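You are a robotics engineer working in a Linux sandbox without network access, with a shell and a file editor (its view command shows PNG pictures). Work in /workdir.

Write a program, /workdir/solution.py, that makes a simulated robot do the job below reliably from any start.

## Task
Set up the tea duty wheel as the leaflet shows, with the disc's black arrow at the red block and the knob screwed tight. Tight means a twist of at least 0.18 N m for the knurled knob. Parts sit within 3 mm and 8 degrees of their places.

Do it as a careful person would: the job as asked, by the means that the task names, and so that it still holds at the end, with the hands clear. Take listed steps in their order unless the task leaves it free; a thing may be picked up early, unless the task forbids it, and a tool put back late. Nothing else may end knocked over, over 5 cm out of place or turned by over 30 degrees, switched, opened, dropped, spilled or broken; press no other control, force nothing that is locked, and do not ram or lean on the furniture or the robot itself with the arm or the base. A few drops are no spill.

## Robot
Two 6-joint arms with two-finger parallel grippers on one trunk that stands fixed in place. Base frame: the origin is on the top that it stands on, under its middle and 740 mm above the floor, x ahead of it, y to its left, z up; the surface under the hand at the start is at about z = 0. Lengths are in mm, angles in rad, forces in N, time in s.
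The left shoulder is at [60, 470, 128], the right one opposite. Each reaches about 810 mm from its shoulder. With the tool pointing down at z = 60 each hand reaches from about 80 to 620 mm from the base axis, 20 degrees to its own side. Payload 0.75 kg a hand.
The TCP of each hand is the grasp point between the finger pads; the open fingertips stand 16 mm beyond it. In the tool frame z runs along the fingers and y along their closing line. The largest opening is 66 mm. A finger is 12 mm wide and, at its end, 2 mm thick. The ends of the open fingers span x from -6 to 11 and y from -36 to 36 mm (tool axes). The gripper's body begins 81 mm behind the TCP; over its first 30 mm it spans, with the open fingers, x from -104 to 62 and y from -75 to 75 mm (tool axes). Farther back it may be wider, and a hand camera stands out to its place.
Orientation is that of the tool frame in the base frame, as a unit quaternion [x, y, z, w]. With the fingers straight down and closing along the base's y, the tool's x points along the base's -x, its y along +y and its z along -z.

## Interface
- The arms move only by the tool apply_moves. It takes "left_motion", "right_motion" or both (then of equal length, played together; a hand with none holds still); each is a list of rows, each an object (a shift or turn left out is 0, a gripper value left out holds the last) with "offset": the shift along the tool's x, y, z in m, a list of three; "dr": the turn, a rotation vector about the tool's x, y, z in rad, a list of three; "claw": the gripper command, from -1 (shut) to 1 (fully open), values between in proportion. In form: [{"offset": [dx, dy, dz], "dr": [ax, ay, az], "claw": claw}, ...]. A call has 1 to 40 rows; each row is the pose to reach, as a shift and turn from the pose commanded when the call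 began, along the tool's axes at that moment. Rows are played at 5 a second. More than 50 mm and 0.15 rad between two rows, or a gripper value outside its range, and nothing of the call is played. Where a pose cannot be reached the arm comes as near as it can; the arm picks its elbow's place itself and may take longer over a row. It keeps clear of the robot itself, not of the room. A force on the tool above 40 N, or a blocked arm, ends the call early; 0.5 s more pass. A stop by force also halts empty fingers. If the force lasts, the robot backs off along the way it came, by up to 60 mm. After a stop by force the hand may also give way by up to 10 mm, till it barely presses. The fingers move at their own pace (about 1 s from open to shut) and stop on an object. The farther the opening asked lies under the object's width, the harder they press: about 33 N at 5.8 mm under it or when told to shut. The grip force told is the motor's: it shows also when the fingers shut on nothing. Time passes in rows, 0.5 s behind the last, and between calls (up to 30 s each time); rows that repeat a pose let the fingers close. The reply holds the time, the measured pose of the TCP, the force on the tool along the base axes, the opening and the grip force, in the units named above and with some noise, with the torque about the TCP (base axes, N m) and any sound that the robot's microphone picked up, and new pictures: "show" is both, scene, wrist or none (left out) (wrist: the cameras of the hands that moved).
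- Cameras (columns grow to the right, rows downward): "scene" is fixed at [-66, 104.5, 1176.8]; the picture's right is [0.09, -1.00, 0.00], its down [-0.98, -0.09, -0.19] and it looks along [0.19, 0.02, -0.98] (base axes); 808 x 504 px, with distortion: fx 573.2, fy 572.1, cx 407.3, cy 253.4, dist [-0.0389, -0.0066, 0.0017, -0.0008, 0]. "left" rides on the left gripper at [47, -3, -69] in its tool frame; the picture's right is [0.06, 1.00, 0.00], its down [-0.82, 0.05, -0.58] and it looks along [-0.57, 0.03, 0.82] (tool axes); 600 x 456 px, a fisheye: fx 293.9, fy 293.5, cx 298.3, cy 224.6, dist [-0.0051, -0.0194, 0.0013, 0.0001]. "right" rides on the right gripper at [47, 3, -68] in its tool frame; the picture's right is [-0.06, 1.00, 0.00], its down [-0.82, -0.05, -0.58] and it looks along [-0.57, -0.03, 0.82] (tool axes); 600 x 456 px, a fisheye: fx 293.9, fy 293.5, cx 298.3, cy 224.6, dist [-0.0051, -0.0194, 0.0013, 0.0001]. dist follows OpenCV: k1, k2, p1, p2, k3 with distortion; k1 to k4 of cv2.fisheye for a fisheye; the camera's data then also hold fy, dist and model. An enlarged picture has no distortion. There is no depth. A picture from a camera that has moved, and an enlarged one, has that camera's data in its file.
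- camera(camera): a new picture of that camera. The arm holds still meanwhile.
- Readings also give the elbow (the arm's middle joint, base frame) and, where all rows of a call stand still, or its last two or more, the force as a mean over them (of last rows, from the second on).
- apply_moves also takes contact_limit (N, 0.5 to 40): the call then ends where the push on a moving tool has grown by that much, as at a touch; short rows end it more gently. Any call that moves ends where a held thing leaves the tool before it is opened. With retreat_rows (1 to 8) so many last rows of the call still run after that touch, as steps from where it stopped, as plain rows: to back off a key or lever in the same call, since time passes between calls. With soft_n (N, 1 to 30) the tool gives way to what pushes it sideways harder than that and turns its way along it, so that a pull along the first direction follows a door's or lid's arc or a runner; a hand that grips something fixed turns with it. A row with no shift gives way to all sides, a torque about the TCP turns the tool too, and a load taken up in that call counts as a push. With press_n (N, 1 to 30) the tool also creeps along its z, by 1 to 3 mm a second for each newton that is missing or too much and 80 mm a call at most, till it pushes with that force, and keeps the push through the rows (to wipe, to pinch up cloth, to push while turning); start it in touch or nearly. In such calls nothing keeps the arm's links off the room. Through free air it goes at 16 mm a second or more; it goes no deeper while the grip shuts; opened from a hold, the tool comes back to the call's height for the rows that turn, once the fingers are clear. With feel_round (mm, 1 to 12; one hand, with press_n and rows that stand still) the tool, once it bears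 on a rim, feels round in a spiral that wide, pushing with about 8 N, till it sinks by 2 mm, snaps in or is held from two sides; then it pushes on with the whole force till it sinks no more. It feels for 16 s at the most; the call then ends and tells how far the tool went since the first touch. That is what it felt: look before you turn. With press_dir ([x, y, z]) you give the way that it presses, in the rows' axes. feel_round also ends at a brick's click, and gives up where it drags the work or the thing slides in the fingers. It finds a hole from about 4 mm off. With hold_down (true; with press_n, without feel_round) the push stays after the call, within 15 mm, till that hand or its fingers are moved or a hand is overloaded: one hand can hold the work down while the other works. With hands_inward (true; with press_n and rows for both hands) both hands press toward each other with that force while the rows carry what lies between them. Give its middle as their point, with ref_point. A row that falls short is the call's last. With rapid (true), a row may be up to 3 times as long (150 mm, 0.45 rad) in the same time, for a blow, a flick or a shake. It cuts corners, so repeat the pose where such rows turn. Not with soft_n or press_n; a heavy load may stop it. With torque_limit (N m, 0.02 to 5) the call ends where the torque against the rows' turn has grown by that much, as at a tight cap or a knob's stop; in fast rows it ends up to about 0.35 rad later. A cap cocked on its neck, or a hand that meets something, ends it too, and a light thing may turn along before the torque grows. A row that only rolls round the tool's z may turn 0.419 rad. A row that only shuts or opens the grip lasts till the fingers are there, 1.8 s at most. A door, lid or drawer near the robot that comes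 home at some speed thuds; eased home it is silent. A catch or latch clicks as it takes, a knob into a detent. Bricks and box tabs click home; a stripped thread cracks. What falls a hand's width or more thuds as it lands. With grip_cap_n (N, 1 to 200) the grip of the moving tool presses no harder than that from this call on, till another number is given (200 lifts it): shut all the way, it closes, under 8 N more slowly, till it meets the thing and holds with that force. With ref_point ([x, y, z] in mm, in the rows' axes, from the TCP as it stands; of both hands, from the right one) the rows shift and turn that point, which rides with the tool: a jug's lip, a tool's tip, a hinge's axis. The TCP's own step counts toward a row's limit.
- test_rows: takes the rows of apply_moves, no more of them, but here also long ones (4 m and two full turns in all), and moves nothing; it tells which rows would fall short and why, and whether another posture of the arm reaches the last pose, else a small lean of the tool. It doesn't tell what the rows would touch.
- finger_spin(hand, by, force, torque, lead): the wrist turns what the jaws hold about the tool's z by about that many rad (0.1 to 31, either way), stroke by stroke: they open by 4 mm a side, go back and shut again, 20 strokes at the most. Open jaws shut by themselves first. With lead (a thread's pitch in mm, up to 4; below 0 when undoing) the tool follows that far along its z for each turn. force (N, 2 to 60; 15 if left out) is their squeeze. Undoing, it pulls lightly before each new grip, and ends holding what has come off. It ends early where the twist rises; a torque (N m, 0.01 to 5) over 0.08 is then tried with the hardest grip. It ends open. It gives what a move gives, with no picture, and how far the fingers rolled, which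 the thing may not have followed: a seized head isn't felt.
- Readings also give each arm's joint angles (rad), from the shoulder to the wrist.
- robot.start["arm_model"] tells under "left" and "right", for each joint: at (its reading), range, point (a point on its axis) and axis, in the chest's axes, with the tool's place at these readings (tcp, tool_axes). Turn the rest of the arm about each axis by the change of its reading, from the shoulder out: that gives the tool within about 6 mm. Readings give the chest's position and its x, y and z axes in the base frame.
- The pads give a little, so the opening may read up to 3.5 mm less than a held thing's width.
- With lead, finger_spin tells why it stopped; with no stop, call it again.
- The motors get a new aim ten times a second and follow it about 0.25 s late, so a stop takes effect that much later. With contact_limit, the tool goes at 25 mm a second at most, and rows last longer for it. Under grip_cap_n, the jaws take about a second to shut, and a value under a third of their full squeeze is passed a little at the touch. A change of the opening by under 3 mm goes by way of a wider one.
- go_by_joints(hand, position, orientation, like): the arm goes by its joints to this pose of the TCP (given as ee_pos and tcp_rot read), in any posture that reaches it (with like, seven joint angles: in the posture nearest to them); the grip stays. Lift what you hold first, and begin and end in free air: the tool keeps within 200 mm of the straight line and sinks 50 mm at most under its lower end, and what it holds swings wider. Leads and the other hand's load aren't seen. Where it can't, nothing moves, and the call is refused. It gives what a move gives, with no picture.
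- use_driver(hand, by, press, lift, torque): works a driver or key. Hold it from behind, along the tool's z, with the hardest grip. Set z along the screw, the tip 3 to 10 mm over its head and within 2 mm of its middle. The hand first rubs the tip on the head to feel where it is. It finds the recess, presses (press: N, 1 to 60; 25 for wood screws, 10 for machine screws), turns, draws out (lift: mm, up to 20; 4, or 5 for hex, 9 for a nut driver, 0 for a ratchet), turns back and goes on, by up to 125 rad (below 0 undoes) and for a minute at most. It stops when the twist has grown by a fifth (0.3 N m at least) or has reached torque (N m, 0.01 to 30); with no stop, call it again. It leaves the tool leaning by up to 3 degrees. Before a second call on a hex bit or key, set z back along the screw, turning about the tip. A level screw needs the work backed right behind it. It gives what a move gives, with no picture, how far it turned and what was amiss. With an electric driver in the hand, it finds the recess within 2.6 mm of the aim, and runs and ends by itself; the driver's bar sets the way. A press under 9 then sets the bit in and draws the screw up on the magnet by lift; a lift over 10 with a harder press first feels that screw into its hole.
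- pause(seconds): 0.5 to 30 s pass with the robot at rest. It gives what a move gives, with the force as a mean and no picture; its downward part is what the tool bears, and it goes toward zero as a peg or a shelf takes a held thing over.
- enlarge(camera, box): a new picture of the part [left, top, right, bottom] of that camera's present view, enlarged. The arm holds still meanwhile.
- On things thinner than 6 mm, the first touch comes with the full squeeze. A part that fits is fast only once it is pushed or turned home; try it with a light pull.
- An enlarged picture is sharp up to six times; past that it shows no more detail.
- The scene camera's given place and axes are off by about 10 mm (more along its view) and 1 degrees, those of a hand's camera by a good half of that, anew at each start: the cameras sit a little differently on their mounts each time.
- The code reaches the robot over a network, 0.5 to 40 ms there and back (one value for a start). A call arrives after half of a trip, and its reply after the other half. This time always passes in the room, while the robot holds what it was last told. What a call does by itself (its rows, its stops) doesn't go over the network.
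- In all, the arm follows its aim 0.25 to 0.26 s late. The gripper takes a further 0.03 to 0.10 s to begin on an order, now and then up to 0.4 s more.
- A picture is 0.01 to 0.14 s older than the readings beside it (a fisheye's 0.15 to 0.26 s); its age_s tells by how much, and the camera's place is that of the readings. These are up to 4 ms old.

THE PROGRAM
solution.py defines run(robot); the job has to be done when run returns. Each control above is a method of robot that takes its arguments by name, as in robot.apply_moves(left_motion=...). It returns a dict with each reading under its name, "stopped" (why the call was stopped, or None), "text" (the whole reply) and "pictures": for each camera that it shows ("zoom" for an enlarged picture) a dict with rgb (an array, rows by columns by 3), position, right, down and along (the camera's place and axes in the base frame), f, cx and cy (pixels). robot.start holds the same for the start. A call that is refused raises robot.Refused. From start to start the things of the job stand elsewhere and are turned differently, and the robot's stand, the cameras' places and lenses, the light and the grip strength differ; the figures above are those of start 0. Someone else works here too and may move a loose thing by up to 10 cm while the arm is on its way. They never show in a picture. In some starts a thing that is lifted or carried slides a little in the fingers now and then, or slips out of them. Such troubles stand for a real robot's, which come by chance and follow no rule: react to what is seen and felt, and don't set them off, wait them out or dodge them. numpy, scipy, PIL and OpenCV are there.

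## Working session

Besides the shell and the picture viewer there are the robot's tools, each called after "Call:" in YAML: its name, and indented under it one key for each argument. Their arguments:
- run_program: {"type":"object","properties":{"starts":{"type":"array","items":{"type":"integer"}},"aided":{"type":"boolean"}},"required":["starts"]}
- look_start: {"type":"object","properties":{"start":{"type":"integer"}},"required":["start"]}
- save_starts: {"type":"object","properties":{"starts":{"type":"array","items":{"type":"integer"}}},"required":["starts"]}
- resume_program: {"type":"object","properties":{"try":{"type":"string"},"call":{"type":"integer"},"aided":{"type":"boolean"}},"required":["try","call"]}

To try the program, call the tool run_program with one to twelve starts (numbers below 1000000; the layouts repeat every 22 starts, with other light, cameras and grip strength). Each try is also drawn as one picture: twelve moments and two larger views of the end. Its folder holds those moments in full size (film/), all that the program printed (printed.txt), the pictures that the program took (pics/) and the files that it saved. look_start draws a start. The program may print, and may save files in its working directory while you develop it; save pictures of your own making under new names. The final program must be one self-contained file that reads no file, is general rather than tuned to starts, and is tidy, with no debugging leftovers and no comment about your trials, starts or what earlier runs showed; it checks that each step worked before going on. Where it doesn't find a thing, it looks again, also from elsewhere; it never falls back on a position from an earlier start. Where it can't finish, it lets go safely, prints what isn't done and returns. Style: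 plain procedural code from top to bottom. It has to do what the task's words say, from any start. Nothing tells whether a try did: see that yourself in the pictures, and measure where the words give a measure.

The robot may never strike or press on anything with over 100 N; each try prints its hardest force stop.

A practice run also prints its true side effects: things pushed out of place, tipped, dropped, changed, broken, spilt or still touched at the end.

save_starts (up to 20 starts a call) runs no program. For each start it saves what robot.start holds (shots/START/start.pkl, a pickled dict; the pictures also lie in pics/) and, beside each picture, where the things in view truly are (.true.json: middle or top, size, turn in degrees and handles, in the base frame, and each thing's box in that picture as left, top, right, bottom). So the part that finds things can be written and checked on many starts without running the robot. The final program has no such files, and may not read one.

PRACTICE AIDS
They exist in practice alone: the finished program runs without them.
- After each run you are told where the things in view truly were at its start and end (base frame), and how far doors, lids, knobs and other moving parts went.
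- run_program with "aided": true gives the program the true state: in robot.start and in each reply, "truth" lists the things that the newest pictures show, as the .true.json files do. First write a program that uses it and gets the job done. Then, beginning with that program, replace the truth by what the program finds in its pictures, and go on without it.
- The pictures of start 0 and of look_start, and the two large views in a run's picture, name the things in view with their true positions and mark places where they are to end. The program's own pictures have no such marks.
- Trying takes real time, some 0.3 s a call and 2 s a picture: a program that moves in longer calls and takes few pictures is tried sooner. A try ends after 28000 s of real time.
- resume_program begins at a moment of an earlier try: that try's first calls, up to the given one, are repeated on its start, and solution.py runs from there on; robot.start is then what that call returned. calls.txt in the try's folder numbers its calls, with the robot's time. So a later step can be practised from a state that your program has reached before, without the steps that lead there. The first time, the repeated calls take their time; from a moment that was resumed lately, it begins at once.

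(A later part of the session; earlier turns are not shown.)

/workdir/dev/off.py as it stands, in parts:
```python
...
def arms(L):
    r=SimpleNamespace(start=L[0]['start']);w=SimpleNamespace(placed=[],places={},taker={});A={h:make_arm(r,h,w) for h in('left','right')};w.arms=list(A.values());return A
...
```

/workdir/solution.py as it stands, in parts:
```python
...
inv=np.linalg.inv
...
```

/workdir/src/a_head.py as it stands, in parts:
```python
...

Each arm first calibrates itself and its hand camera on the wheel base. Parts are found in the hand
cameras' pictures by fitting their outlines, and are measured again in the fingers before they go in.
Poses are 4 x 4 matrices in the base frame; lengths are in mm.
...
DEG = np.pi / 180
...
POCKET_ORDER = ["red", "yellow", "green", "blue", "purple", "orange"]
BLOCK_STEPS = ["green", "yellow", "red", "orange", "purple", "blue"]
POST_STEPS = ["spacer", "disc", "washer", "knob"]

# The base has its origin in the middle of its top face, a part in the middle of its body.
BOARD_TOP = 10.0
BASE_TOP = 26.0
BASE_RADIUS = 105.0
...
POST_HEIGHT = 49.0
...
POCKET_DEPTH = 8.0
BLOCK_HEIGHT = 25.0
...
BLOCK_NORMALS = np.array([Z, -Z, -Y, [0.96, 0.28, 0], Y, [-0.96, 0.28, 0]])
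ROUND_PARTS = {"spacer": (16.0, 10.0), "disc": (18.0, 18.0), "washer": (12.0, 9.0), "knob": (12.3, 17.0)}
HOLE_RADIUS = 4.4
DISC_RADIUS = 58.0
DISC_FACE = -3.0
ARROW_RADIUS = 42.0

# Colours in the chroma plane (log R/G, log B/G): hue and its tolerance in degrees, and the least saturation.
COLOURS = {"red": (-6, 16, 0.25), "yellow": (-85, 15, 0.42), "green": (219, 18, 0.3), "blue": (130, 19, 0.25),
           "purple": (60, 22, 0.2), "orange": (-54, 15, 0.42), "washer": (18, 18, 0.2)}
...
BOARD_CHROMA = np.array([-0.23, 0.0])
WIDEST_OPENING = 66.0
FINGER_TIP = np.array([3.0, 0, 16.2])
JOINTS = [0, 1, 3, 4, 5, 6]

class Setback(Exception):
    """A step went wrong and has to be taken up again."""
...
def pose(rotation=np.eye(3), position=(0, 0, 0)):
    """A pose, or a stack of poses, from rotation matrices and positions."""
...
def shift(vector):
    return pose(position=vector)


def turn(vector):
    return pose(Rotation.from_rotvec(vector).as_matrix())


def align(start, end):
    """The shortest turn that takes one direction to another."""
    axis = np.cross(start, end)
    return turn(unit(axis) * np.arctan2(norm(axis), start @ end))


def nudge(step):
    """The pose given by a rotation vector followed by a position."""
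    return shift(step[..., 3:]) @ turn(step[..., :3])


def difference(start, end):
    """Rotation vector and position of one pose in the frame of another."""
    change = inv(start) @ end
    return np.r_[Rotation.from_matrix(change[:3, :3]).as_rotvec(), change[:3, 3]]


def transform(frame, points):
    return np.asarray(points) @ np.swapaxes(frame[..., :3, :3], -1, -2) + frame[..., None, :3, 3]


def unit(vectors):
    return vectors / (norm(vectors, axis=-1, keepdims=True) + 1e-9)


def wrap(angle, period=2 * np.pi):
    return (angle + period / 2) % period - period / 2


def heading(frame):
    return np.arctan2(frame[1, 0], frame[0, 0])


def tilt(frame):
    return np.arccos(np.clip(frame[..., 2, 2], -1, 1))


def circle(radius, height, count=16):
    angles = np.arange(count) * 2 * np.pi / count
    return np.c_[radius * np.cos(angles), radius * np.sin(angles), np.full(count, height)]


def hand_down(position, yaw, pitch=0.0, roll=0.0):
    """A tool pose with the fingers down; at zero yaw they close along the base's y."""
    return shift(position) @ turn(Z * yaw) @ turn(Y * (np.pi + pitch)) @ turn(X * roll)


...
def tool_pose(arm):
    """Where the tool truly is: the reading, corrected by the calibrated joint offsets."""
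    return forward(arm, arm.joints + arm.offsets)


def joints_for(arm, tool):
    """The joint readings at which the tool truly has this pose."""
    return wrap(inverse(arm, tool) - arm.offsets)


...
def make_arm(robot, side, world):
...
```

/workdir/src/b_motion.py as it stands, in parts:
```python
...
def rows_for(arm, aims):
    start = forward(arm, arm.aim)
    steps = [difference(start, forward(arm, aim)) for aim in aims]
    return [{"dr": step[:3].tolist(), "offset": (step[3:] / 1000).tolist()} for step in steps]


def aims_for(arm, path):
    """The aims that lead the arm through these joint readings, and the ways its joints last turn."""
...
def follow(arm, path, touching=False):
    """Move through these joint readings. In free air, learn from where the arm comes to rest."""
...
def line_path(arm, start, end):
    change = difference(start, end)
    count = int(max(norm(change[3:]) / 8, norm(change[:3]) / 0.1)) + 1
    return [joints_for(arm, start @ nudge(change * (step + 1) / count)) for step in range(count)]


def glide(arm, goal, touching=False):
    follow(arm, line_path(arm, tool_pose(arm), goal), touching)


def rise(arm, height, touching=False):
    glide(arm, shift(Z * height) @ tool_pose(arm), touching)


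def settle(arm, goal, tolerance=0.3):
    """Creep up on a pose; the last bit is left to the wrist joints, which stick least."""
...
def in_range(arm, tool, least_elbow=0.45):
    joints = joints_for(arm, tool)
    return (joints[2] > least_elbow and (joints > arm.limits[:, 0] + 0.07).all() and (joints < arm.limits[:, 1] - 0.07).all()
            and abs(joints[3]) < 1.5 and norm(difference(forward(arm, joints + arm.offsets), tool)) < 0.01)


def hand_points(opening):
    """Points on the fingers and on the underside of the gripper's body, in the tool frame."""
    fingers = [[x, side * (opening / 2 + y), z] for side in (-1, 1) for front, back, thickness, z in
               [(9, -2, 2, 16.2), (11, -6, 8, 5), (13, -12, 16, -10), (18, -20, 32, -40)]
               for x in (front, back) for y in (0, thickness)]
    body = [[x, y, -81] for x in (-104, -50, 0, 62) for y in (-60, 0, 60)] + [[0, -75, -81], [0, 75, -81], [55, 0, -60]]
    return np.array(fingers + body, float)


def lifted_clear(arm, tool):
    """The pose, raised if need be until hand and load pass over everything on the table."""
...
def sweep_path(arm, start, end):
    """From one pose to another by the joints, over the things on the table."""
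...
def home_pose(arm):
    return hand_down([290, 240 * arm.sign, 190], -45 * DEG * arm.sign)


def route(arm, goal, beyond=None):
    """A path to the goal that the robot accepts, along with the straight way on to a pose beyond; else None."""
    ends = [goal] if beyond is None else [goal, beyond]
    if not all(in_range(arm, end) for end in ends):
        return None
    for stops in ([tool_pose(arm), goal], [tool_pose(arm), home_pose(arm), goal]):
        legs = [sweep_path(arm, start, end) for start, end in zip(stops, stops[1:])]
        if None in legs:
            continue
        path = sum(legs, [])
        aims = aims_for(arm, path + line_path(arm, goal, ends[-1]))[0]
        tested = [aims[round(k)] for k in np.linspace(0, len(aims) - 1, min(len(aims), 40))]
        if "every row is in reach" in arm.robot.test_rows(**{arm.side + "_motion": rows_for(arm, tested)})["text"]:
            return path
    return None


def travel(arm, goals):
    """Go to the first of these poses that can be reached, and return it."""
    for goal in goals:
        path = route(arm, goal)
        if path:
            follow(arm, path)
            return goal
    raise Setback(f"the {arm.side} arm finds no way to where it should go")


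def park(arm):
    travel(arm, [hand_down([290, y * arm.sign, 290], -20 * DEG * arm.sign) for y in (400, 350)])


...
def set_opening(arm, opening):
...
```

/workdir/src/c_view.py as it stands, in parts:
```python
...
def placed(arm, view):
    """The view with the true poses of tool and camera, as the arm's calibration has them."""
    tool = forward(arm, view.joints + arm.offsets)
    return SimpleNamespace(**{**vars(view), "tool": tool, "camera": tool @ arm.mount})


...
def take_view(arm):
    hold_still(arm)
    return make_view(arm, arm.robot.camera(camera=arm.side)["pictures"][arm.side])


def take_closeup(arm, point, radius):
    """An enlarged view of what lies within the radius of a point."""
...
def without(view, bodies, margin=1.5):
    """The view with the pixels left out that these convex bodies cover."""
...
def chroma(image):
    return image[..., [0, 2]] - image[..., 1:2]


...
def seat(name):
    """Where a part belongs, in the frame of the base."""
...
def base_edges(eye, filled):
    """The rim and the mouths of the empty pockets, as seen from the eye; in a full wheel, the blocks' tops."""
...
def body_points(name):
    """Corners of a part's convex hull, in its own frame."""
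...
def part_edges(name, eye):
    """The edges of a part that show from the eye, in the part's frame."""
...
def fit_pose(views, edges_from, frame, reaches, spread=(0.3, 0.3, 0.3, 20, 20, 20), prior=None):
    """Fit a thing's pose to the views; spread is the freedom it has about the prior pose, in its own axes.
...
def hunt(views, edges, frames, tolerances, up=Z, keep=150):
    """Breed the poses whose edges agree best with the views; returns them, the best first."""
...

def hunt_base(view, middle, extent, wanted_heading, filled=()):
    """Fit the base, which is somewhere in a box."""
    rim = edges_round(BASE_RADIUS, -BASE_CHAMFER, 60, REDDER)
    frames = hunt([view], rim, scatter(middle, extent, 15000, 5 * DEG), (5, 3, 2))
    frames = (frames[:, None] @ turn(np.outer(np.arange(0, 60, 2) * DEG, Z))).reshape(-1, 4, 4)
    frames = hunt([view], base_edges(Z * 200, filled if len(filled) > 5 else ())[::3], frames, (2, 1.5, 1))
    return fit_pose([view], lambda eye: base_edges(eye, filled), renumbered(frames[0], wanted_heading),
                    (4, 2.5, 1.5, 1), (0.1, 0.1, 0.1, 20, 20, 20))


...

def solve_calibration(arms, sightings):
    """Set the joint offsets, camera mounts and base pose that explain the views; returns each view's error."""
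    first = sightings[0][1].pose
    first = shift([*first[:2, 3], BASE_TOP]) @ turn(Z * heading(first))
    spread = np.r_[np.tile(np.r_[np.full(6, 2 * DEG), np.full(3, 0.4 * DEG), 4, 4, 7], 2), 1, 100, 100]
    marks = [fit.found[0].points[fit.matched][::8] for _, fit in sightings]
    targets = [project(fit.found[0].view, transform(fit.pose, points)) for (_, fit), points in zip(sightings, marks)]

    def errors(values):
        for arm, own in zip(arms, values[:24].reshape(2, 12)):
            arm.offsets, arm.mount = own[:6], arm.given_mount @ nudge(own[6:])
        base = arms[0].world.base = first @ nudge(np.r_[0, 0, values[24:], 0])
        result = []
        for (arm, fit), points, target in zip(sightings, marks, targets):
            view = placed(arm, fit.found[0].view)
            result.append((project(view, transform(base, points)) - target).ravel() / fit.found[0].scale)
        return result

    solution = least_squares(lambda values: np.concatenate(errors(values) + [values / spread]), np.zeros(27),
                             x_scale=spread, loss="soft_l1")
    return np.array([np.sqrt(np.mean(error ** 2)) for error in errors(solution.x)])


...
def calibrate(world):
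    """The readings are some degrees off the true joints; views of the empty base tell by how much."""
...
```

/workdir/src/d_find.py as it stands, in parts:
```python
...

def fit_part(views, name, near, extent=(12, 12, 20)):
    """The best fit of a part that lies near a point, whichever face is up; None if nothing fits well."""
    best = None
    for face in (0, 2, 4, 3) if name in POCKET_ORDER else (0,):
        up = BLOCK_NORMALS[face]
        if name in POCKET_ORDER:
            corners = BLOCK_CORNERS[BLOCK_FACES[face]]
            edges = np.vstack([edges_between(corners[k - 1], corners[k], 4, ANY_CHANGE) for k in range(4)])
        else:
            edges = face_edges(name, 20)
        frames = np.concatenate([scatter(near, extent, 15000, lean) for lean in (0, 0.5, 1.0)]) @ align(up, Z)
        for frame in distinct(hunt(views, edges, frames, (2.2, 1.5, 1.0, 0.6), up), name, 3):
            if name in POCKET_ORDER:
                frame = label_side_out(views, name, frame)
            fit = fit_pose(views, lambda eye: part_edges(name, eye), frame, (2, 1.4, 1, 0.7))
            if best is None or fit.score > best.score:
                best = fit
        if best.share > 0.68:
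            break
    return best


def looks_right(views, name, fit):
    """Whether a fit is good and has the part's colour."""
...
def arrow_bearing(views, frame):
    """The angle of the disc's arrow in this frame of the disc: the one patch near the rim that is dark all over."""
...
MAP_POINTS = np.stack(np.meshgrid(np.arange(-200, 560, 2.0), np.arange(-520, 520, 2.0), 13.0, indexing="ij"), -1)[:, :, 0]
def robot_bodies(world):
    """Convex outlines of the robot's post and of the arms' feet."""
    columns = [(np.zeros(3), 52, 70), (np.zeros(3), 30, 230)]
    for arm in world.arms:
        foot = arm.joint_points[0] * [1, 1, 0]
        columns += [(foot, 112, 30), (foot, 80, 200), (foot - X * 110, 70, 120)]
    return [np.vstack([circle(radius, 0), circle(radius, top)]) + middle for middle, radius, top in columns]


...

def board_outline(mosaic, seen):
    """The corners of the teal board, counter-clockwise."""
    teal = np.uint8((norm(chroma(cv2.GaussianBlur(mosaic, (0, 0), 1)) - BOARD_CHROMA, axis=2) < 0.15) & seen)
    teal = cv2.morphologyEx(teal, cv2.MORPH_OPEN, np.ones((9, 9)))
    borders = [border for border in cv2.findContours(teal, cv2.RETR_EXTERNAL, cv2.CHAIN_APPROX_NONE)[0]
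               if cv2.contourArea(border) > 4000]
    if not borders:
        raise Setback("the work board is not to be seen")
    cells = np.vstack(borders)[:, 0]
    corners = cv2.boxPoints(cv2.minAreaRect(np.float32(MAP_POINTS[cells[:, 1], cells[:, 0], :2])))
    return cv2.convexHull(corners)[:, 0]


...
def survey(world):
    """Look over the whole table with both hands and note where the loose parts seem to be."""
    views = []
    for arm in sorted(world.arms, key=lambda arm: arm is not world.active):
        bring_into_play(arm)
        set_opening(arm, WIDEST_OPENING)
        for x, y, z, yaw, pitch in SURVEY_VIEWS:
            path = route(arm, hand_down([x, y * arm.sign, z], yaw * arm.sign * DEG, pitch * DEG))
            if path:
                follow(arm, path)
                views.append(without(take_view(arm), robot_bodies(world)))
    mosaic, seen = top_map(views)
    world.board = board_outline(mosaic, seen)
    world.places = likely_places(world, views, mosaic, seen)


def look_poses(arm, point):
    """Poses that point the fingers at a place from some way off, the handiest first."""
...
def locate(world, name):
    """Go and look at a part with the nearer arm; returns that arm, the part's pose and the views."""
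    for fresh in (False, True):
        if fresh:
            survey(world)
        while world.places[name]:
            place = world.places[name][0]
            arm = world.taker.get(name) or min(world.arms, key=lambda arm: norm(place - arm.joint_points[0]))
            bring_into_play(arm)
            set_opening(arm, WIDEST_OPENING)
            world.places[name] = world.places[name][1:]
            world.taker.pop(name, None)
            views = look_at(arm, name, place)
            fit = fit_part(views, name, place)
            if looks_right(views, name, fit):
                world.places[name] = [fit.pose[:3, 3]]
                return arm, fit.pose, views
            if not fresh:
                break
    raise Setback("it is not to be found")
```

```bash
cd /workdir; cat > src/e_plan.py <<'E'
# ---------------------------------------------------------------- planning a grasp

def depth_on_board(world, points):
    """How far inside the board's outline these points lie."""
    sides = unit(np.roll(world.board, -1, 0) - world.board)
    return ((points[..., None, :2] - world.board) * sides[:, ::-1] * [-1, 1]).sum(-1).min(-1)


def clearance(world, points, margin, loose=()):
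    """The least height of the points over table, board, wheel and the named loose parts, all widened by the margin."""
    middle = world.base[:3, 3]
    columns = [(middle, BASE_RADIUS, BASE_TOP), (middle, HOLE_RADIUS, BASE_TOP + POST_HEIGHT)]
    spots = {name: world.places[name][0] for name in loose if world.places[name]}
    spots.update({name: (middle + Z * (BASE_TOP - middle[2])) + world.base[:3, :3] @ seat(name)[:3, 3] for name in world.placed})
    for name, spot in spots.items():
        radius, height = ROUND_PARTS.get(name, (20, BLOCK_HEIGHT))
        columns += [(spot, radius, spot[2] + height / 2)] + [(spot, DISC_RADIUS, spot[2] + DISC_FACE)] * (name == "disc")
    surface = BOARD_TOP * (depth_on_board(world, points) > -margin)
    for spot, radius, top in columns:
        surface = np.maximum(surface, top * (norm(points[..., :2] - spot[:2], axis=-1) < radius + margin))
    at_leaflet = (points[..., 0] > world.board[:, 0].max() - margin) & (points[..., 1] > LEAFLET_SIDE)
    return (points[..., 2] - np.maximum(surface, LEAFLET_TOP * at_leaflet)).min(-1)


def holds_for(name):
    """The ways to hold a part: its pose in the tool frame, its width there, and whether it can go in like that."""
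    holds = []
    if name in POCKET_ORDER:
        for spin, pitch in product((0, 90, 180, 270), range(-180, 180, 9)):
            across = spin % 180 == 0
            grip = hand_down([0, 0, 0], spin * DEG, pitch * DEG) @ shift(Z * (0.5 if across else 4) - FINGER_TIP)
            holds.append(SimpleNamespace(pose=inv(grip), width=30 if across else 52, final=across and abs(pitch) < 30,
                                         cost=abs(pitch) / 12 if across and abs(pitch) < 30 else 2 * (not across)))
        return holds
    radius, height = ROUND_PARTS[name]
    lowest = {"disc": DISC_FACE + 2.5, "knob": 3.5 - height / 2}.get(name, 2.3 - height / 2)
    for spin, pitch in product(range(0, 360, 15), range(-20, 21, 10) if name == "disc" else range(-50, 51, 10)):
        tip = FINGER_TIP * [name != "knob" or pitch != 0, 1, 1]
        grip = hand_down(Z * (lowest + 5 * abs(np.sin(pitch * DEG))), spin * DEG, pitch * DEG) @ shift(-tip)
        holds.append(SimpleNamespace(pose=inv(grip), width=2 * radius, final=abs(pitch) <= (0 if name == "knob" else 20),
                                     cost=abs(pitch) / 8))
    return holds


def grasps_for(arm, name, frame):
    """The grasps that keep the hand off everything fixed, the best first. A block rights itself in askew fingers."""
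    world, grasps = arm.world, []
    foot = transform(frame, body_points(name))[:, 2].min()
    misjudged = min((foot - level for level in (0, BOARD_TOP, BASE_TOP)), key=abs)
    others = [other for other in world.places if other != name]
    for hold, askew in product(holds_for(name), (0, 12, -12, 24, -24) if name in POCKET_ORDER else (0,)):
        tool = frame @ inv(hold.pose) @ shift(FINGER_TIP) @ turn(X * askew * DEG) @ shift(-FINGER_TIP)
        opening = min(hold.width + 13 + abs(askew) / 4, WIDEST_OPENING)
        points = transform(tool, hand_points(opening)) - Z * np.clip(misjudged, -5, 5)
        if tool[2, 2] < -0.55 and clearance(world, points, -3) > 0.5:
            crowding = 3 * (clearance(world, points, 5) < 0.5) + sum(clearance(world, points, gap, others) < 0 for gap in (0, 5, 10))
            cost = hold.cost + abs(askew) / 6 + crowding + np.arccos(min(-tool[2, 2], 1)) * 2
            grasps.append(SimpleNamespace(tool=tool, hold=hold, opening=opening, cost=cost))
    grasps = [grasp for grasp in grasps if in_range(arm, grasp.tool)]
    for grasp in grasps:
        grasp.cost += abs(joints_for(arm, grasp.tool)[5]) / 8
    return sorted(grasps, key=lambda grasp: grasp.cost)


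def backed_off(tool, distance=APPROACH):
    return tool @ shift(-Z * distance)


def seat_poses(arm, name, hold):
    """The tool poses that put a part held like this in its place; a ring may go on at any turn."""
    place = arm.world.base @ seat(name)
    tools = [place @ turn(Z * spin * DEG) @ inv(hold) for spin in (range(0, 360, 30) if name in RINGS else (0,))]
    return sorted(tools, key=lambda tool: abs(wrap(heading(tool) - np.pi + 60 * DEG * arm.sign)))


def reachable_seat(arm, name, hold):
    """The first of those poses that this arm can come down to from above; else None."""
    for tool in seat_poses(arm, name, hold):
        if accepted(arm, [shift(Z * (entry_depth(name) + 15)) @ tool, tool]):
            return tool
    return None


def entry_depth(name):
    """How far a part goes down from where it enters its pocket or meets the post."""
    if name in POCKET_ORDER:
        return POCKET_DEPTH
    return POST_HEIGHT - seat(name)[2, 3] + ROUND_PARTS[name][1] / 2


def free_spots(world, arms, name):
    """Clear places on the board that these arms reach well, the best first."""
    room = (DISC_RADIUS if name == "disc" else 30) + 12
    spots = MAP_POINTS[::5, ::5].reshape(-1, 3) * [1, 1, 0] + Z * BOARD_TOP
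    cramped = np.maximum(room - world.free_board[::5, ::5].ravel(), 0)
    cost = sum(((norm(spots - arm.joint_points[0] * [1, 1, 0], axis=1) - 380) / 100) ** 2 for arm in arms)
    cost += cramped + np.maximum(250 - spots[:, 0], 0) / 30 + norm(spots - world.base[:3, 3], axis=1) / 200
    cost += 100 * (norm((spots - world.base[:3, 3])[:, :2], axis=1) < BASE_RADIUS + room)
    chosen = []
    for spot in spots[np.argsort(cost)[:300]]:
        if len(chosen) < 3 and all(norm(spot - other) > 50 for other in chosen):
            chosen.append(spot)
    return chosen


def resting_pose(arm, name, hold, up, spots):
    """A tool pose that stands the held part on one of the spots with this side up, or nearly so; else None."""
    world, options = arm.world, []
    level = align(up, Z) @ inv(hold)
    lean = np.arccos(np.clip(-level[2, 2], -1, 1))
    ease = min(max(lean - 25 * DEG, 0), 20 * DEG) if name in POCKET_ORDER else 0
    level = turn(unit(np.cross(level[:3, 2], -Z)) * ease) @ level
    level = shift(-Z * transform(level @ hold, body_points(name))[:, 2].min()) @ level
    others = [other for other in world.places if other != name]
    for (rank, spot), spin in product(enumerate(spots), range(0, 360, 30)):
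        tool = shift(spot) @ turn(Z * spin * DEG) @ level
        if (tool[2, 2] < -0.55 and clearance(world, transform(tool, hand_points(WIDEST_OPENING)), 5, others) > 0.5
                and in_range(arm, tool)):
            joints = joints_for(arm, tool)
            options.append((rank + abs(joints[5]) / 3 + abs(joints[3]) + abs(joints[2] - 1.3) / 2, len(options), tool))
    return next((tool for _, _, tool in sorted(options)[:8] if accepted(arm, [shift(Z * 40) @ tool, tool])), None)


def plan_move(arm, name, frame):
    """A grasp, the path to it, and where to set the part down for a new grasp (None if it goes straight in)."""
    world = arm.world
    grasps = grasps_for(arm, name, frame)
    for grasp in [grasp for grasp in grasps if grasp.hold.final][:40]:
        if reachable_seat(arm, name, grasp.hold.pose) is not None:
            path = route(arm, backed_off(grasp.tool), grasp.tool)
            if path:
                return grasp, path, None
    plain = [hold.pose for hold in holds_for(name) if hold.final and hold.cost == 0]
    other = next(other for other in world.arms if other is not arm)
    hand_over = all(reachable_seat(arm, name, hold) is None for hold in plain)
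    spots = free_spots(world, world.arms if hand_over else [arm], name)
    sides = BLOCK_NORMALS[[0, 3, 5, 4]] if name in POCKET_ORDER and frame[2, 2] < -0.5 else [Z]
    for up in sides:
        for grasp in grasps:
            rest = resting_pose(arm, name, grasp.hold.pose, up, spots)
            path = rest is not None and route(arm, backed_off(grasp.tool), grasp.tool)
            if path:
                world.taker[name] = other if hand_over else arm
                return grasp, path, SimpleNamespace(up=up, spots=spots)
    world.taker[name] = other
    raise Setback(f"the {arm.side} hand cannot get at it")


E
cat > src/f_handle.py <<'E'
# ---------------------------------------------------------------- handling the parts

def closeup_of(arm, name, frame):
    return take_closeup(arm, frame[:3, 3], 85 if name == "disc" else 45)


def refit(view, name, frame, spread):
    """Fit a part to one view, from a pose that is nearly right."""
    return fit_pose([view], lambda eye: part_edges(name, eye), frame, (3, 2, 1.4, 1, 0.7), spread)


def pick_up(arm, name, frame, grasp, path):
    """Take a last look from just above the part, then grip and lift it."""
    follow(arm, path)
    set_opening(arm, grasp.opening)
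    view = closeup_of(arm, name, frame)
    fit = refit(view, name, frame, (0.01, 0.01, 0.01, 3, 3, 3))
    eye = view.camera[:3, 3]
    ray = fit.pose[:3, 3] - eye
    correction = eye + ray * (frame[2, 3] - eye[2]) / ray[2] - frame[:3, 3]
    if not looks_right([view], name, fit) or norm(correction) > 6:
        raise Setback("it is no longer where it was")
    tool = shift(correction) @ grasp.tool
    settle(arm, backed_off(tool, 22), 0.6)
    for _ in range(2):
        glide(arm, tool, touching=True)
        if abs(difference(tool, tool_pose(arm))[5]) < 1:
            break
    if difference(tool, tool_pose(arm))[5] < -3:
        raise Setback("the fingers came down on something")
    reached = tool_pose(arm)
    set_opening(arm, 0)
    if not grasp.hold.width * 0.6 < arm.opening < grasp.hold.width + 2:
        raise Setback("the fingers did not get hold of it")
    off_aim = difference(tool, reached)[3:] * [1, 0, 1]
    arm.holding = SimpleNamespace(name=name, pose=shift(-off_aim) @ grasp.hold.pose, opening=arm.opening)
    glide(arm, backed_off(reached, 30) if reached[2, 2] > -0.9 else shift(Z * 30) @ reached)


def measure_hold(arm):
    """Find how the part sits in the fingers now."""
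    held = arm.holding
    view = closeup_of(arm, held.name, tool_pose(arm) @ held.pose)
    if arm.opening < held.opening - 5:
        raise Setback("it has slipped out of the fingers")
    expected = view.tool @ held.pose
    spread = np.r_[0.02 + 0.2 * abs(held.pose[1, :3]), 3, 3, 3]
    fit = refit(view, held.name, expected, spread)
    if fit.share < 0.6:
        slides = np.array([[0, pitch * DEG, 0, x, 0, z] for pitch, x, z in
                           product(range(-24, 25, 4), range(-10, 11, 2), range(-4, 11, 2))])
        frames = view.tool @ shift(FINGER_TIP) @ nudge(slides) @ shift(-FINGER_TIP) @ held.pose
        edges = part_edges(held.name, (inv(expected) @ view.camera)[:3, 3])[::2]
        frames = hunt([view], edges, frames, (1.2,), expected[2, :3])
        fit = max([fit] + [refit(view, held.name, frame, spread) for frame in frames[:8]], key=lambda fit: fit.score)
    if fit.share < 0.4:
        raise Setback("it cannot be made out in the fingers")
    held.pose = inv(view.tool) @ fit.pose


def wheel_bodies(world):
    """Convex outlines of the post and of the parts that are in place."""
    post = np.vstack([circle(4, 0, 8), circle(4, POST_HEIGHT, 8)])
    return [transform(world.base, post)] + [transform(world.base @ seat(name), body_points(name)) for name in world.placed]


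def measure_base(arm, hiding=()):
    """Fit the base anew from where the hand is; hiding holds the outlines of things in front of it."""
    world = arm.world
    view = take_view(arm)
    if arm.holding:
        hiding = [*hiding, transform(view.tool @ arm.holding.pose, body_points(arm.holding.name))]
    view = without(view, hiding)
    filled = [name for name in world.placed if name in POCKET_ORDER]
    fit = fit_pose([view if len(filled) == 6 else without(view, wheel_bodies(world))], lambda eye: base_edges(eye, filled),
                   world.base, (4, 2.5, 1.5, 1), (0.003, 0.003, 0.1, 20, 20, 1))
    if fit.share < 0.55:
        fit = hunt_base(view, world.base[:3, 3], [110, 110, 5], heading(world.base), filled)
    if fit.share < 0.55 or fit.count < 40:
        raise Setback("the wheel base cannot be made out")
    world.base = fit.pose


def hover(arm, tool, name):
    """Go near the tool pose, to where the hand camera sees the wheel past the held part."""
    inward = unit((arm.joint_points[0] - tool[:3, 3]) * [1, 1, 0])
    if name == "disc":
        steps = [side * tool[:3, 1] * 150 for side in sorted((1, -1), key=lambda side: -side * tool[:3, 1] @ inward)]
    else:
        steps = [inward * nearer - tool[:3, 0] * [1, 1, 0] * back for nearer in (0, 30, 60) for back in (42, 20)]
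    goals = [lifted_clear(arm, shift(step + Z * 42) @ tool) for step in steps]
    travel(arm, [goal for goal in goals if in_range(arm, goal, 0.5)] + goals)


def height_over(arm, tool):
    return tool_pose(arm)[2, 3] - tool[2, 3]


def bring_over_seat(arm, miss):
    """Measure base and hold, and bring the part just over its pocket or the post; returns the seated tool pose."""
    held = arm.holding
    tool = reachable_seat(arm, held.name, held.pose)
    if tool is not None:
        hover(arm, tool, held.name)
        measure_hold(arm)
        measure_base(arm)
        tool = reachable_seat(arm, held.name, held.pose)
    if tool is None:
        raise Setback("it cannot be brought to its place as it is held")
    above = shift(miss + Z * (entry_depth(held.name) + 14)) @ tool
    glide(arm, shift(Z * max(0, height_over(arm, above))) @ above)
    glide(arm, above)
    before = held.pose
    measure_hold(arm)
    tool = shift(miss) @ tool @ before @ inv(held.pose)
    settle(arm, shift(Z * (entry_depth(held.name) + 9)) @ tool, 1.0)
    settle(arm, shift(Z * (entry_depth(held.name) + 2.5)) @ tool)
    return tool


def release(arm):
    """Open the fingers a little and draw them back."""
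    set_opening(arm, min(arm.opening + 12, WIDEST_OPENING))
    arm.world.places[arm.holding.name] = [(tool_pose(arm) @ arm.holding.pose)[:3, 3]]
    arm.holding = None
    glide(arm, backed_off(tool_pose(arm), APPROACH))


def put_in_place(arm):
    """Lower the held part into its pocket or over the post; where it catches, lift it and try a little aside."""
    name = arm.holding.name
    depth = entry_depth(name)
    for miss in [np.zeros(3)] * 2 + list(circle(1.8, 0, 6)):
        tool = bring_over_seat(arm, miss)
        for push in (7, 10):
            glide(arm, shift(Z * (depth - push)) @ tool, touching=True)
            if height_over(arm, tool) < depth - 4.5:
                break
        else:
            rise(arm, 20)
            continue
        if name == "knob":
            return screw_down(arm)
        for push in (0.5, 3, 6):
            if height_over(arm, tool) > 1:
                glide(arm, shift(-Z * push) @ tool, touching=True)
        if height_over(arm, tool) < 3:
            return release(arm)
        rise(arm, depth + 15, touching=True)
    raise Setback("it does not go in")


def set_down(arm, up, spots):
    """Stand the held part on the board."""
    tool = resting_pose(arm, arm.holding.name, arm.holding.pose, up, spots)
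    if tool is None:
        raise Setback("there is no place to set it down")
    travel(arm, [shift(Z * 40) @ tool])
    glide(arm, shift(Z * 8) @ tool)
    glide(arm, shift(-Z * 2) @ tool, touching=True)
    release(arm)


def sits_right(arm, name):
    """Look whether a part sits in its place."""
    world = arm.world
    place = world.base @ seat(name)
    travel(arm, look_poses(arm, place[:3, 3]))
    measure_base(arm, [transform(place, body_points(name))])
    place = world.base @ seat(name)
    view = without(closeup_of(arm, name, place), wheel_bodies(world)[:1] if name in POST_STEPS[:3] else [])
    fit = refit(view, name, place, (0.02, 0.02, 0.1, 3, 3, 0.5))
    error = difference(place, fit.pose)
    return looks_right([view], name, fit) and norm(error[3:]) < 2.5 and norm(error[:3]) < 5 * DEG


E
cat > src/g_main.py <<'E'
# ---------------------------------------------------------------- the job

def screw_down(arm):
    raise Setback("not yet")


def recover(arm):
    """After a setback, end up with an empty, open hand in free air."""
    world, held = arm.world, arm.holding
    if held and arm.opening > held.opening - 5:
        try:
            rise(arm, max(0, 110 - tool_pose(arm)[2, 3]), touching=True)
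            set_down(arm, Z, free_spots(world, [arm], held.name))
        except Setback as trouble:
            print(f"{held.name}: {trouble}")
    if held and arm.holding:
        world.places[held.name] = []
    arm.holding = None
    set_opening(arm, WIDEST_OPENING)
    try:
        glide(arm, backed_off(tool_pose(arm), np.clip(100 - tool_pose(arm)[2, 3], 5, 70)))
    except Setback as trouble:
        print(trouble)


def install(world, name):
    """Fetch a part and put it in its place; returns whether it sits there."""
    for _ in range(10):
        try:
            arm, frame = locate(world, name)
            grasp, path, rest = plan_move(arm, name, frame)
            pick_up(arm, name, frame, grasp, path)
            if rest:
                measure_hold(arm)
                set_down(arm, rest.up, rest.spots)
                continue
            put_in_place(arm)
            if sits_right(arm, name):
                world.placed.append(name)
                world.places[name] = []
                return True
            print(f"{name}: it does not sit right")
        except Setback as trouble:
            print(f"{name}: {trouble}")
            recover(world.active)
    return False


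def run(robot):
    world = SimpleNamespace(base=shift([210, 0, BASE_TOP]), placed=[], places={}, taker={})
    world.arms = [make_arm(robot, side, world) for side in ("right", "left")]
    world.active = world.arms[0]
    park(world.arms[1])
    calibrate(world)
    survey(world)
    for name in BLOCK_STEPS + POST_STEPS[:3]:
        if not install(world, name):
            print("Not done:", name)
            break
    park(world.active)
E
python3 - <<'E'
import re
p='/workdir/src/a_head.py';s=open(p).read()
s=s.replace('POST_STEPS = ["spacer", "disc", "washer", "knob"]\n','POST_STEPS = ["spacer", "disc", "washer", "knob"]\nRINGS = ["spacer", "washer", "knob"]\n')
s=s.replace('ARROW_RADIUS = 42.0\n','ARROW_RADIUS = 42.0\nLEAFLET_SIDE = 170.0\nLEAFLET_TOP = 280.0\n')
s=s.replace('JOINTS = [0','APPROACH = 45.0\nJOINTS = [0')
open(p,'w').write(s)
p='/workdir/src/b_motion.py';s=open(p).read()
old=s[s.index('def route('):s.index('def travel(')]
new='''def permitted(arm, path):
    """Whether the robot itself would play this path to its end."""
    aims = aims_for(arm, path)[0]
    tested = [aims[round(k)] for k in np.linspace(0, len(aims) - 1, min(len(aims), 40))]
    return "every row is in reach" in arm.robot.test_rows(**{arm.side + "_motion": rows_for(arm, tested)})["text"]


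def route(arm, goal, beyond=None):
    """A path to the goal, from which the straight way on to a pose beyond is open too; else None."""
    ends = [goal] if beyond is None else [goal, beyond]
    if not all(in_range(arm, end) for end in ends):
        return None
    for stops in ([tool_pose(arm), goal], [tool_pose(arm), home_pose(arm), goal]):
        legs = [sweep_path(arm, start, end) for start, end in zip(stops, stops[1:])]
        if None not in legs and permitted(arm, sum(legs, []) + line_path(arm, goal, ends[-1])):
            return sum(legs, [])
    return None


'''
s=s.replace(old,new)
s=s.replace("body = [[x, y, -81] for x in (-104, -50, 0, 62) for y in (-60, 0, 60)] + [[0, -75, -81], [0, 75, -81], [55, 0, -60]]","body = [[x, y, -76] for x in (-104, -50, 0, 62) for y in (-60, 0, 60)] + [[0, -75, -76], [0, 75, -76], [55, 0, -58]]")
open(p,'w').write(s)
p='/workdir/src/e_plan.py';s=open(p).read()
s=s.replace("if accepted(arm, [shift(Z * (entry_depth(name) + 15)) @ tool, tool]):","if route(arm, shift(Z * (entry_depth(name) + 15)) @ tool, tool):")
s=s.replace("if accepted(arm, [shift(Z * 40) @ tool, tool])), None)","if route(arm, shift(Z * 40) @ tool, tool)), None)")
open(p,'w').write(s)
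p='/workdir/src/d_find.py';s=open(p).read()
s=s.replace('''def board_outline(mosaic, seen):
    """The corners of the teal board, counter-clockwise."""
    teal = np.uint8((norm(chroma(cv2.GaussianBlur(mosaic, (0, 0), 1)) - BOARD_CHROMA, axis=2) < 0.15) & seen)
    teal''','''def board_outline(teal):
    """The corners of the board, counter-clockwise."""
    teal''')
s=s.replace('''    world.board = board_outline(mosaic, seen)
''','''    teal = np.uint8((norm(chroma(cv2.GaussianBlur(mosaic, (0, 0), 1)) - BOARD_CHROMA, axis=2) < 0.15) & seen)
    world.board = board_outline(teal)
    world.free_board = 2 * cv2.distanceTransform(cv2.medianBlur(teal, 5), cv2.DIST_L2, 5)
''')
s=s.replace('''returns that arm, the part's pose and the views."""''','''returns that arm and the part's pose."""''')
s=s.replace('''            if looks_right(views, name, fit):
                world.places[name] = [fit.pose[:3, 3]]
                return arm, fit.pose, views
''','''            bearing = arrow_bearing(views, fit.pose) if name == "disc" else 0.0
            if looks_right(views, name, fit) and bearing is not None:
                world.places[name] = [fit.pose[:3, 3]]
                return arm, fit.pose @ turn(Z * bearing)
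''')
s=s.replace("[(np.zeros(3), 52, 70), (np.zeros(3), 30, 230)]","[(np.zeros(3), 48, 40), (np.zeros(3), 30, 230)]")
s=s.replace("[(foot, 112, 30), (foot, 80, 200), (foot - X * 110, 70, 120)]","[(foot, 100, 15), (foot, 65, 200), (foot - X * 110, 60, 100)]")
open(p,'w').write(s)
E
cat > dev/hook.py <<'E'


# ================================================================ DEV HOOK (not in final program)
import pickle as _pk, time as _t, traceback as _tb, copy as _cp, os as _os
_LOG=[];_N=[0];_W=[None];_F=[None]
def dbg(*a):
    s=f'[{_N[0]}] '+' '.join(np.array2string(x,precision=2,suppress_small=True,max_line_width=200) if isinstance(x,np.ndarray) else (f'{x:.2f}' if isinstance(x,(float,np.floating)) else str(x)) for x in a)
    if _F[0]: _F[0].write(s+'\n');_F[0].flush()
def _slim(r):
    r=dict(r)
    if 'pictures' in r: r['pictures']={k:{a:b for a,b in p.items() if a!='rgb'} for k,p in r['pictures'].items()}
    return r
class _Rec:
    def __init__(s,r): s._r=r;s.start=r.start;s.Refused=r.Refused
    def __getattr__(s,n):
        def f(**k):
            r=getattr(s._r,n)(**k);_N[0]+=1;_LOG.append((n,k,_slim(r)))
            if r.get('stopped'):dbg('STOPPED',n,r['stopped'])
            return r
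        return f
def _d6(d):return np.r_[d[:3]/DEG,d[3:]]
def _wrapf(name,after):
    g=globals();f=g[name]
    def w(*a,**k):
        t=_t.process_time();r=f(*a,**k)
        try:after(r,_t.process_time()-t,*a,**k)
        except Exception as e:dbg('hookerr',name,repr(e))
        return r
    g[name]=w
def _state(world):
    w={k:v for k,v in vars(world).items() if k not in('arms','active','taker')}
    return _cp.deepcopy(dict(n=_N[0],w=w,active=world.active.side,arms=[{k:v for k,v in vars(a).items() if k not in('robot','world')} for a in world.arms]))
def _restore(robot,st):
    world=SimpleNamespace(**st['w'],taker={})
    world.arms=[SimpleNamespace(**a,robot=robot,world=world) for a in st['arms']]
    world.active=[a for a in world.arms if a.side==st['active']][0];return world
_ST={}
def _ck(tag,world):_ST[tag]=_state(world);dbg('CHECKPOINT',tag)
_wrapf('hunt_base',lambda r,t,*a,**k:dbg('hunt_base',r.share,r.count,r.pose[:3,3],heading(r.pose)/DEG,t))
_wrapf('solve_calibration',lambda r,t,arms,s:dbg('cal',r,arms[0].world.base[:3,3],t))
_wrapf('calibrate',lambda r,t,w:_ck('cal',w))
_wrapf('survey',lambda r,t,w:(dbg('survey',t,{k:[tuple(int(x) for x in p[:2]) for p in v] for k,v in w.places.items()}),'survey' in _ST or _ck('survey',w)))
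_wrapf('fit_part',lambda r,t,v,name,near,*a:dbg('fit_part',name,r.share,r.count,r.pose[:3,3],'near',near,'tilt',tilt(r.pose)/DEG,t))
_wrapf('refit',lambda r,t,v,name,fr,*a:dbg('  refit',name,r.share,r.count,_d6(difference(fr,r.pose))))
_wrapf('plan_move',lambda r,t,arm,name,fr:dbg('plan',arm.side,name,'cost',r[0].cost,'w',r[0].hold.width,'holdtilt',180-tilt(r[0].hold.pose)/DEG,'tooltilt',180-tilt(r[0].tool)/DEG,'rest',r[2] and r[2].spots[0],t))
_wrapf('settle',lambda r,t,arm,goal,*a:dbg('  settle',_d6(difference(goal,tool_pose(arm)))))
_wrapf('glide',lambda r,t,arm,goal,touching=False:touching and dbg('  touch',_d6(difference(goal,tool_pose(arm)))))
_wrapf('pick_up',lambda r,t,arm,*a:dbg('picked',arm.opening))
_wrapf('measure_base',lambda r,t,arm,*a:dbg('  base',arm.world.base[:3,3],heading(arm.world.base)/DEG,tilt(arm.world.base)/DEG))
_wrapf('release',lambda r,t,arm:dbg('released'))
_wrapf('install',lambda r,t,w,name:(dbg('INSTALLED',name,r,t),_ck(name,w)))
_print=print
def print(*a):dbg('PRINT',*a);_print(*a)
_run=run
def run(robot,body=None):
    _F[0]=open('dbg.txt','w');t=_t.time();start=_slim(robot.start)
    try:(body or globals().get('BODY') or _run)(_Rec(robot))
    except Exception:
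        dbg(_tb.format_exc());_print(_tb.format_exc()[-900:])
    _pk.dump(dict(start=start,log=_LOG,st=_ST),open('log.pkl','wb'))
    _print('calls',_N[0],'wall',round(_t.time()-t),'cpu',round(_t.process_time()))
E
cat > mk <<'E'
#!/bin/bash
# ./mk [extra files]: dev build
cd /workdir; cat src/*.py dev/hook.py "$@" > solution.py; python3 -m pyflakes solution.py 2>/dev/null; python3 -c "import ast;ast.parse(open('solution.py').read())"
E
chmod +x mk; ./mk; python3 -m pyflakes --version
```

```text
python3.13: No module named pyflakes
```

Call:
run_program:
  starts: [2]

```text
start 2: the program ran to its end; ended at 1828 s after 1430 calls; force stops 0; side effects: none; picture: runs/009_start2/film.png
truly, at the start (base frame, mm): wheel base middle [215.0, 20.0, 43.0], turned -90.0 degrees; red name block middle [230.0, 185.0, 23.0], turned -82.0 degrees; yellow name block middle [180.0, 255.0, 23.0], turned 89.0 degrees; green name block middle [303.0, 209.0, 23.0], turned 38.0 degrees; blue name block middle [132.0, 170.0, 23.0], turned 75.0 degrees; purple name block middle [320.0, 386.0, 23.0], turned 29.0 degrees; orange name block middle [156.0, 335.0, 23.0], turned -80.0 degrees; black spacer middle [10.0, -169.0, 5.0], turned -142.0 degrees; duty disc middle [250.0, -210.0, 19.0], turned 131.0 degrees; pink washer middle [64.0, -89.0, 5.0], turned 170.0 degrees; knurled knob middle [142.0, -323.0, 19.0], turned 93.0 degrees; teal work board middle [270.0, 20.0, 5.0], turned -90.0 degrees; tea duty wheel leaflet middle [543.0, 420.0, 133.0], turned -90.0 degrees
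truly, at the end (base frame, mm): wheel base middle [215.0, 19.0, 43.0], turned -90.0 degrees; red name block middle [136.0, 20.0, 30.0], turned -90.0 degrees; yellow name block middle [176.0, -49.0, 30.0], turned -30.0 degrees; green name block middle [254.0, -49.0, 30.0], turned 30.0 degrees; blue name block middle [295.0, 20.0, 30.0], turned 90.0 degrees; purple name block middle [255.0, 87.0, 30.0], turned 150.0 degrees; orange name block middle [176.0, 89.0, 30.0], turned -150.0 degrees; black spacer middle [216.0, 19.0, 31.0], turned -154.0 degrees; duty disc middle [284.0, 183.0, 19.0], turned -59.0 degrees; pink washer middle [64.0, -89.0, 5.0], turned 170.0 degrees; knurled knob middle [142.0, -323.0, 19.0], turned 93.0 degrees; tea duty wheel leaflet middle [543.0, 420.0, 133.0], turned -90.0 degrees
spacer: the wheel base cannot be made out
disc: the wheel base cannot be made out
disc: it cannot be brought to its place as it is held
disc: the wheel base cannot be made out
disc: the wheel base cannot be made out
disc: the wheel base cannot be made out
disc: it cannot be brought to its place as it is held
disc: it cannot be brought to its place as it is held
disc: it cannot be brought to its place as it is held
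disc: the wheel base cannot be made out
disc: the wheel base cannot be made out
Not done: disc
calls 1430 wall 1617 cpu 190
```

```bash
cd /workdir; grep -v hunt_base runs/009_start2/dbg.txt | head -75; grep -n "INSTALLED" runs/009_start2/dbg.txt; awk '{print $4}' runs/009_start2/calls.txt | sort | uniq -c
```

```text
[195] cal [0.21 0.1  0.12 0.16 0.1  0.17 0.1  0.18 0.23 0.19 0.15 0.17 0.12 0.2  0.1  0.21 0.22 0.19 0.17] [219.91  18.23  26.  ] 1.82
[195] CHECKPOINT cal
[248] survey 12.33 {'red': [(238, 172), (232, 202), (262, 190)], 'yellow': [(192, 270)], 'green': [(324, 210), (302, 188), (294, 218)], 'blue': [(142, 176), (136, 146), (112, 164)], 'purple': [(328, 380), (356, 392), (332, 410)], 'orange': [(158, 316)], 'washer': [(68, -94), (232, 166), (228, 200)], 'disc': [(253, -211)], 'spacer': [(12, -170), (24, -368), (32, 366), (162, -428), (102, 368)], 'knob': [(142, -324), (98, 360), (164, 400), (-114, -440), (-124, 452)]}
[248] CHECKPOINT survey
[259] fit_part green 0.72 250 [309.62 206.18  25.  ] near [324. 210.  20.] tilt 0.75 2.27
[261] plan left green cost 0.22 w 30 holdtilt 0.00 tooltilt 0.75 rest None 1.14
[265]   refit green 1.00 147 [ 0.22  0.48 -0.04  0.61  0.28 -1.93]
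[267]   settle [ 0.29 -0.08 -0.11  0.49  0.41  0.39]
[268]   touch [ 0.04 -0.03 -0.09  0.3  -1.55 -0.91]
[270] picked 28.80
[275]   refit green 0.99 119 [-0.02  0.63 -0.24  0.38  1.03 -3.59]
[277]   base [219.6   17.92  26.13] 179.60 0.09
[282]   refit green 0.99 119 [-0.26  0.28  0.09 -0.13 -0.05  0.17]
[288]   settle [-0.3   0.03  0.17  0.16  0.21 -0.17]
[296]   settle [ 0.34 -0.16 -0.04 -0.12  0.2  -4.96]
[297]   touch [-0.52 -0.02 -0.13  0.08  0.97  2.67]
[299] released
[303]   base [219.61  18.34  25.8 ] 179.70 0.18
[305]   refit green 0.85 125 [-1.4  -1.16  0.03 -0.04  0.01 -0.12]
[305] INSTALLED green True 7.06
[305] CHECKPOINT green
[314] fit_part yellow 0.86 255 [187.27 253.03  24.01] near [192. 270.  20.] tilt 2.13 1.76
[316] plan left yellow cost 0.14 w 30 holdtilt 0.00 tooltilt 2.13 rest None 0.98
[320]   refit yellow 0.90 133 [ 0.22 -0.87  0.01 -0.77 -0.12 -0.97]
[322]   settle [-0.27  0.12 -0.17 -0.42 -0.26  0.69]
[323]   touch [-0.18 -0.13  0.02 -0.15  0.01 -1.25]
[324]   touch [-0.18 -0.13  0.02 -0.05 -0.09 -1.05]
[326] picked 29.10
[332]   refit yellow 1.00 118 [ 0.28 -3.33  0.05 -1.93 -0.98 -2.85]
[334]   base [219.3   18.27  25.99] 179.68 0.27
[339]   refit yellow 1.00 118 [-0.68 -0.44  0.04  0.31 -0.14  0.39]
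[340]   settle [ 0.17 -0.   -0.09 -0.25 -0.06  0.99]
[342]   settle [ 0.01  0.28 -0.21  0.12 -0.08 -0.38]
[343]   touch [-0.08  0.32  0.15  0.79  0.51 -6.66]
[344]   touch [-0.4   0.51 -0.31  0.56  0.9  -8.69]
[350]   refit yellow 0.99 118 [ 0.5  -1.22 -0.21 -0.4   0.   -0.54]
[352]   base [219.34  18.27  25.78] 179.68 0.30
[357]   refit yellow 1.00 118 [-0.24 -0.85  0.27  0.65  0.07  0.8 ]
[359]   settle [-0.03  0.03 -0.05 -0.08 -0.04  0.57]
[367]   settle [ 0.25  0.08  0.31 -0.14 -0.62 -0.21]
[368]   touch [-0.27  0.19 -0.86 -0.06  1.06 -5.9 ]
[369]   touch [-0.45  0.37 -0.74 -0.42  2.02 -6.91]
[375]   refit yellow 0.99 116 [ 1.1  -5.64  0.31  0.03  0.04  0.  ]
[377]   base [219.29  18.03  26.05] 179.69 0.31
[382]   refit yellow 1.00 116 [ 0.52 -0.36  0.24  0.38  0.22  0.4 ]
[390]   settle [-0.41  0.45  0.29  1.19  0.54 -2.4 ]
[398]   settle [ 0.18 -0.22 -0.1   0.15  0.37  0.39]
[399]   touch [-0.24  0.16  0.43 -0.53  1.27 -6.37]
[400]   touch [-0.48  0.34 -0.02 -0.66  1.52 -9.34]
[406]   refit yellow 0.99 116 [-0.26  0.48 -0.51 -0.48 -0.2  -0.52]
[408]   base [219.4   17.96  25.84] 179.61 0.40
[413]   refit yellow 0.98 114 [ 0.23 -2.1   0.47  0.54  0.19  0.82]
[415]   settle [ 0.34 -0.15 -0.11 -0.33  0.67  1.12]
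[416]   settle [ 0.29  0.    0.02  0.05 -0.13  0.07]
[417]   touch [-0.53  0.35 -0.6  -1.82 -0.31 -6.87]
[418]   touch [ -0.5    0.46  -0.6   -1.8    0.47 -10.06]
[424]   refit yellow 1.00 117 [-0.11  0.89 -0.35 -0.44 -0.18 -0.65]
[426]   base [219.45  17.78  25.94] 179.60 0.46
[431]   refit yellow 0.99 116 [ 0.18 -0.44  0.29  0.42  0.21  0.46]
[432]   settle [-0.31 -0.07  0.01 -0.    0.12 -0.67]
[436]   settle [-0.24  0.17 -0.    0.04  0.16  0.73]
[437]   touch [-0.19  0.38 -0.11 -0.8   0.07 -6.58]
[438]   touch [-0.19  0.38 -0.11 -1.33  0.39 -9.54]
[444]   refit yellow 0.97 114 [-0.02  0.54 -0.37 -0.25 -0.13 -0.23]
[446]   base [219.46  17.77  25.97] 179.66 0.49
[451]   refit yellow 1.00 117 [-0.03 -0.22  0.19  0.23  0.14  0.27]
[459]   settle [-0.15 -0.03 -0.16  0.69  0.81 -0.79]
[467]   settle [ 0.32 -0.16  0.05  0.07 -0.09 -0.72]
[468]   touch [-0.19  0.12 -0.01 -0.22  0.27  0.83]
[470] released
[474]   base [219.32  17.69  25.46] 179.69 0.49
[476]   refit yellow 0.78 115 [-1.86  1.14 -0.61 -0.4  -0.03  0.06]
[476] INSTALLED yellow True 10.04
[476] CHECKPOINT yellow
[485] fit_part red 0.73 251 [236.33 182.48  24.27] near [238. 172.  20.] tilt 2.52 1.82
40:[305] INSTALLED green True 7.06
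93:[476] INSTALLED yellow True 10.04
113:[528] INSTALLED red True 5.56
134:[653] INSTALLED orange True 19.93
154:[712] INSTALLED purple True 4.22
200:[864] INSTALLED blue True 7.65
238:[979] INSTALLED spacer True 12.95
362:[1428] INSTALLED disc False 66.01
    705 apply_moves
     76 camera
    104 enlarge
    180 pause
    365 test_rows
```

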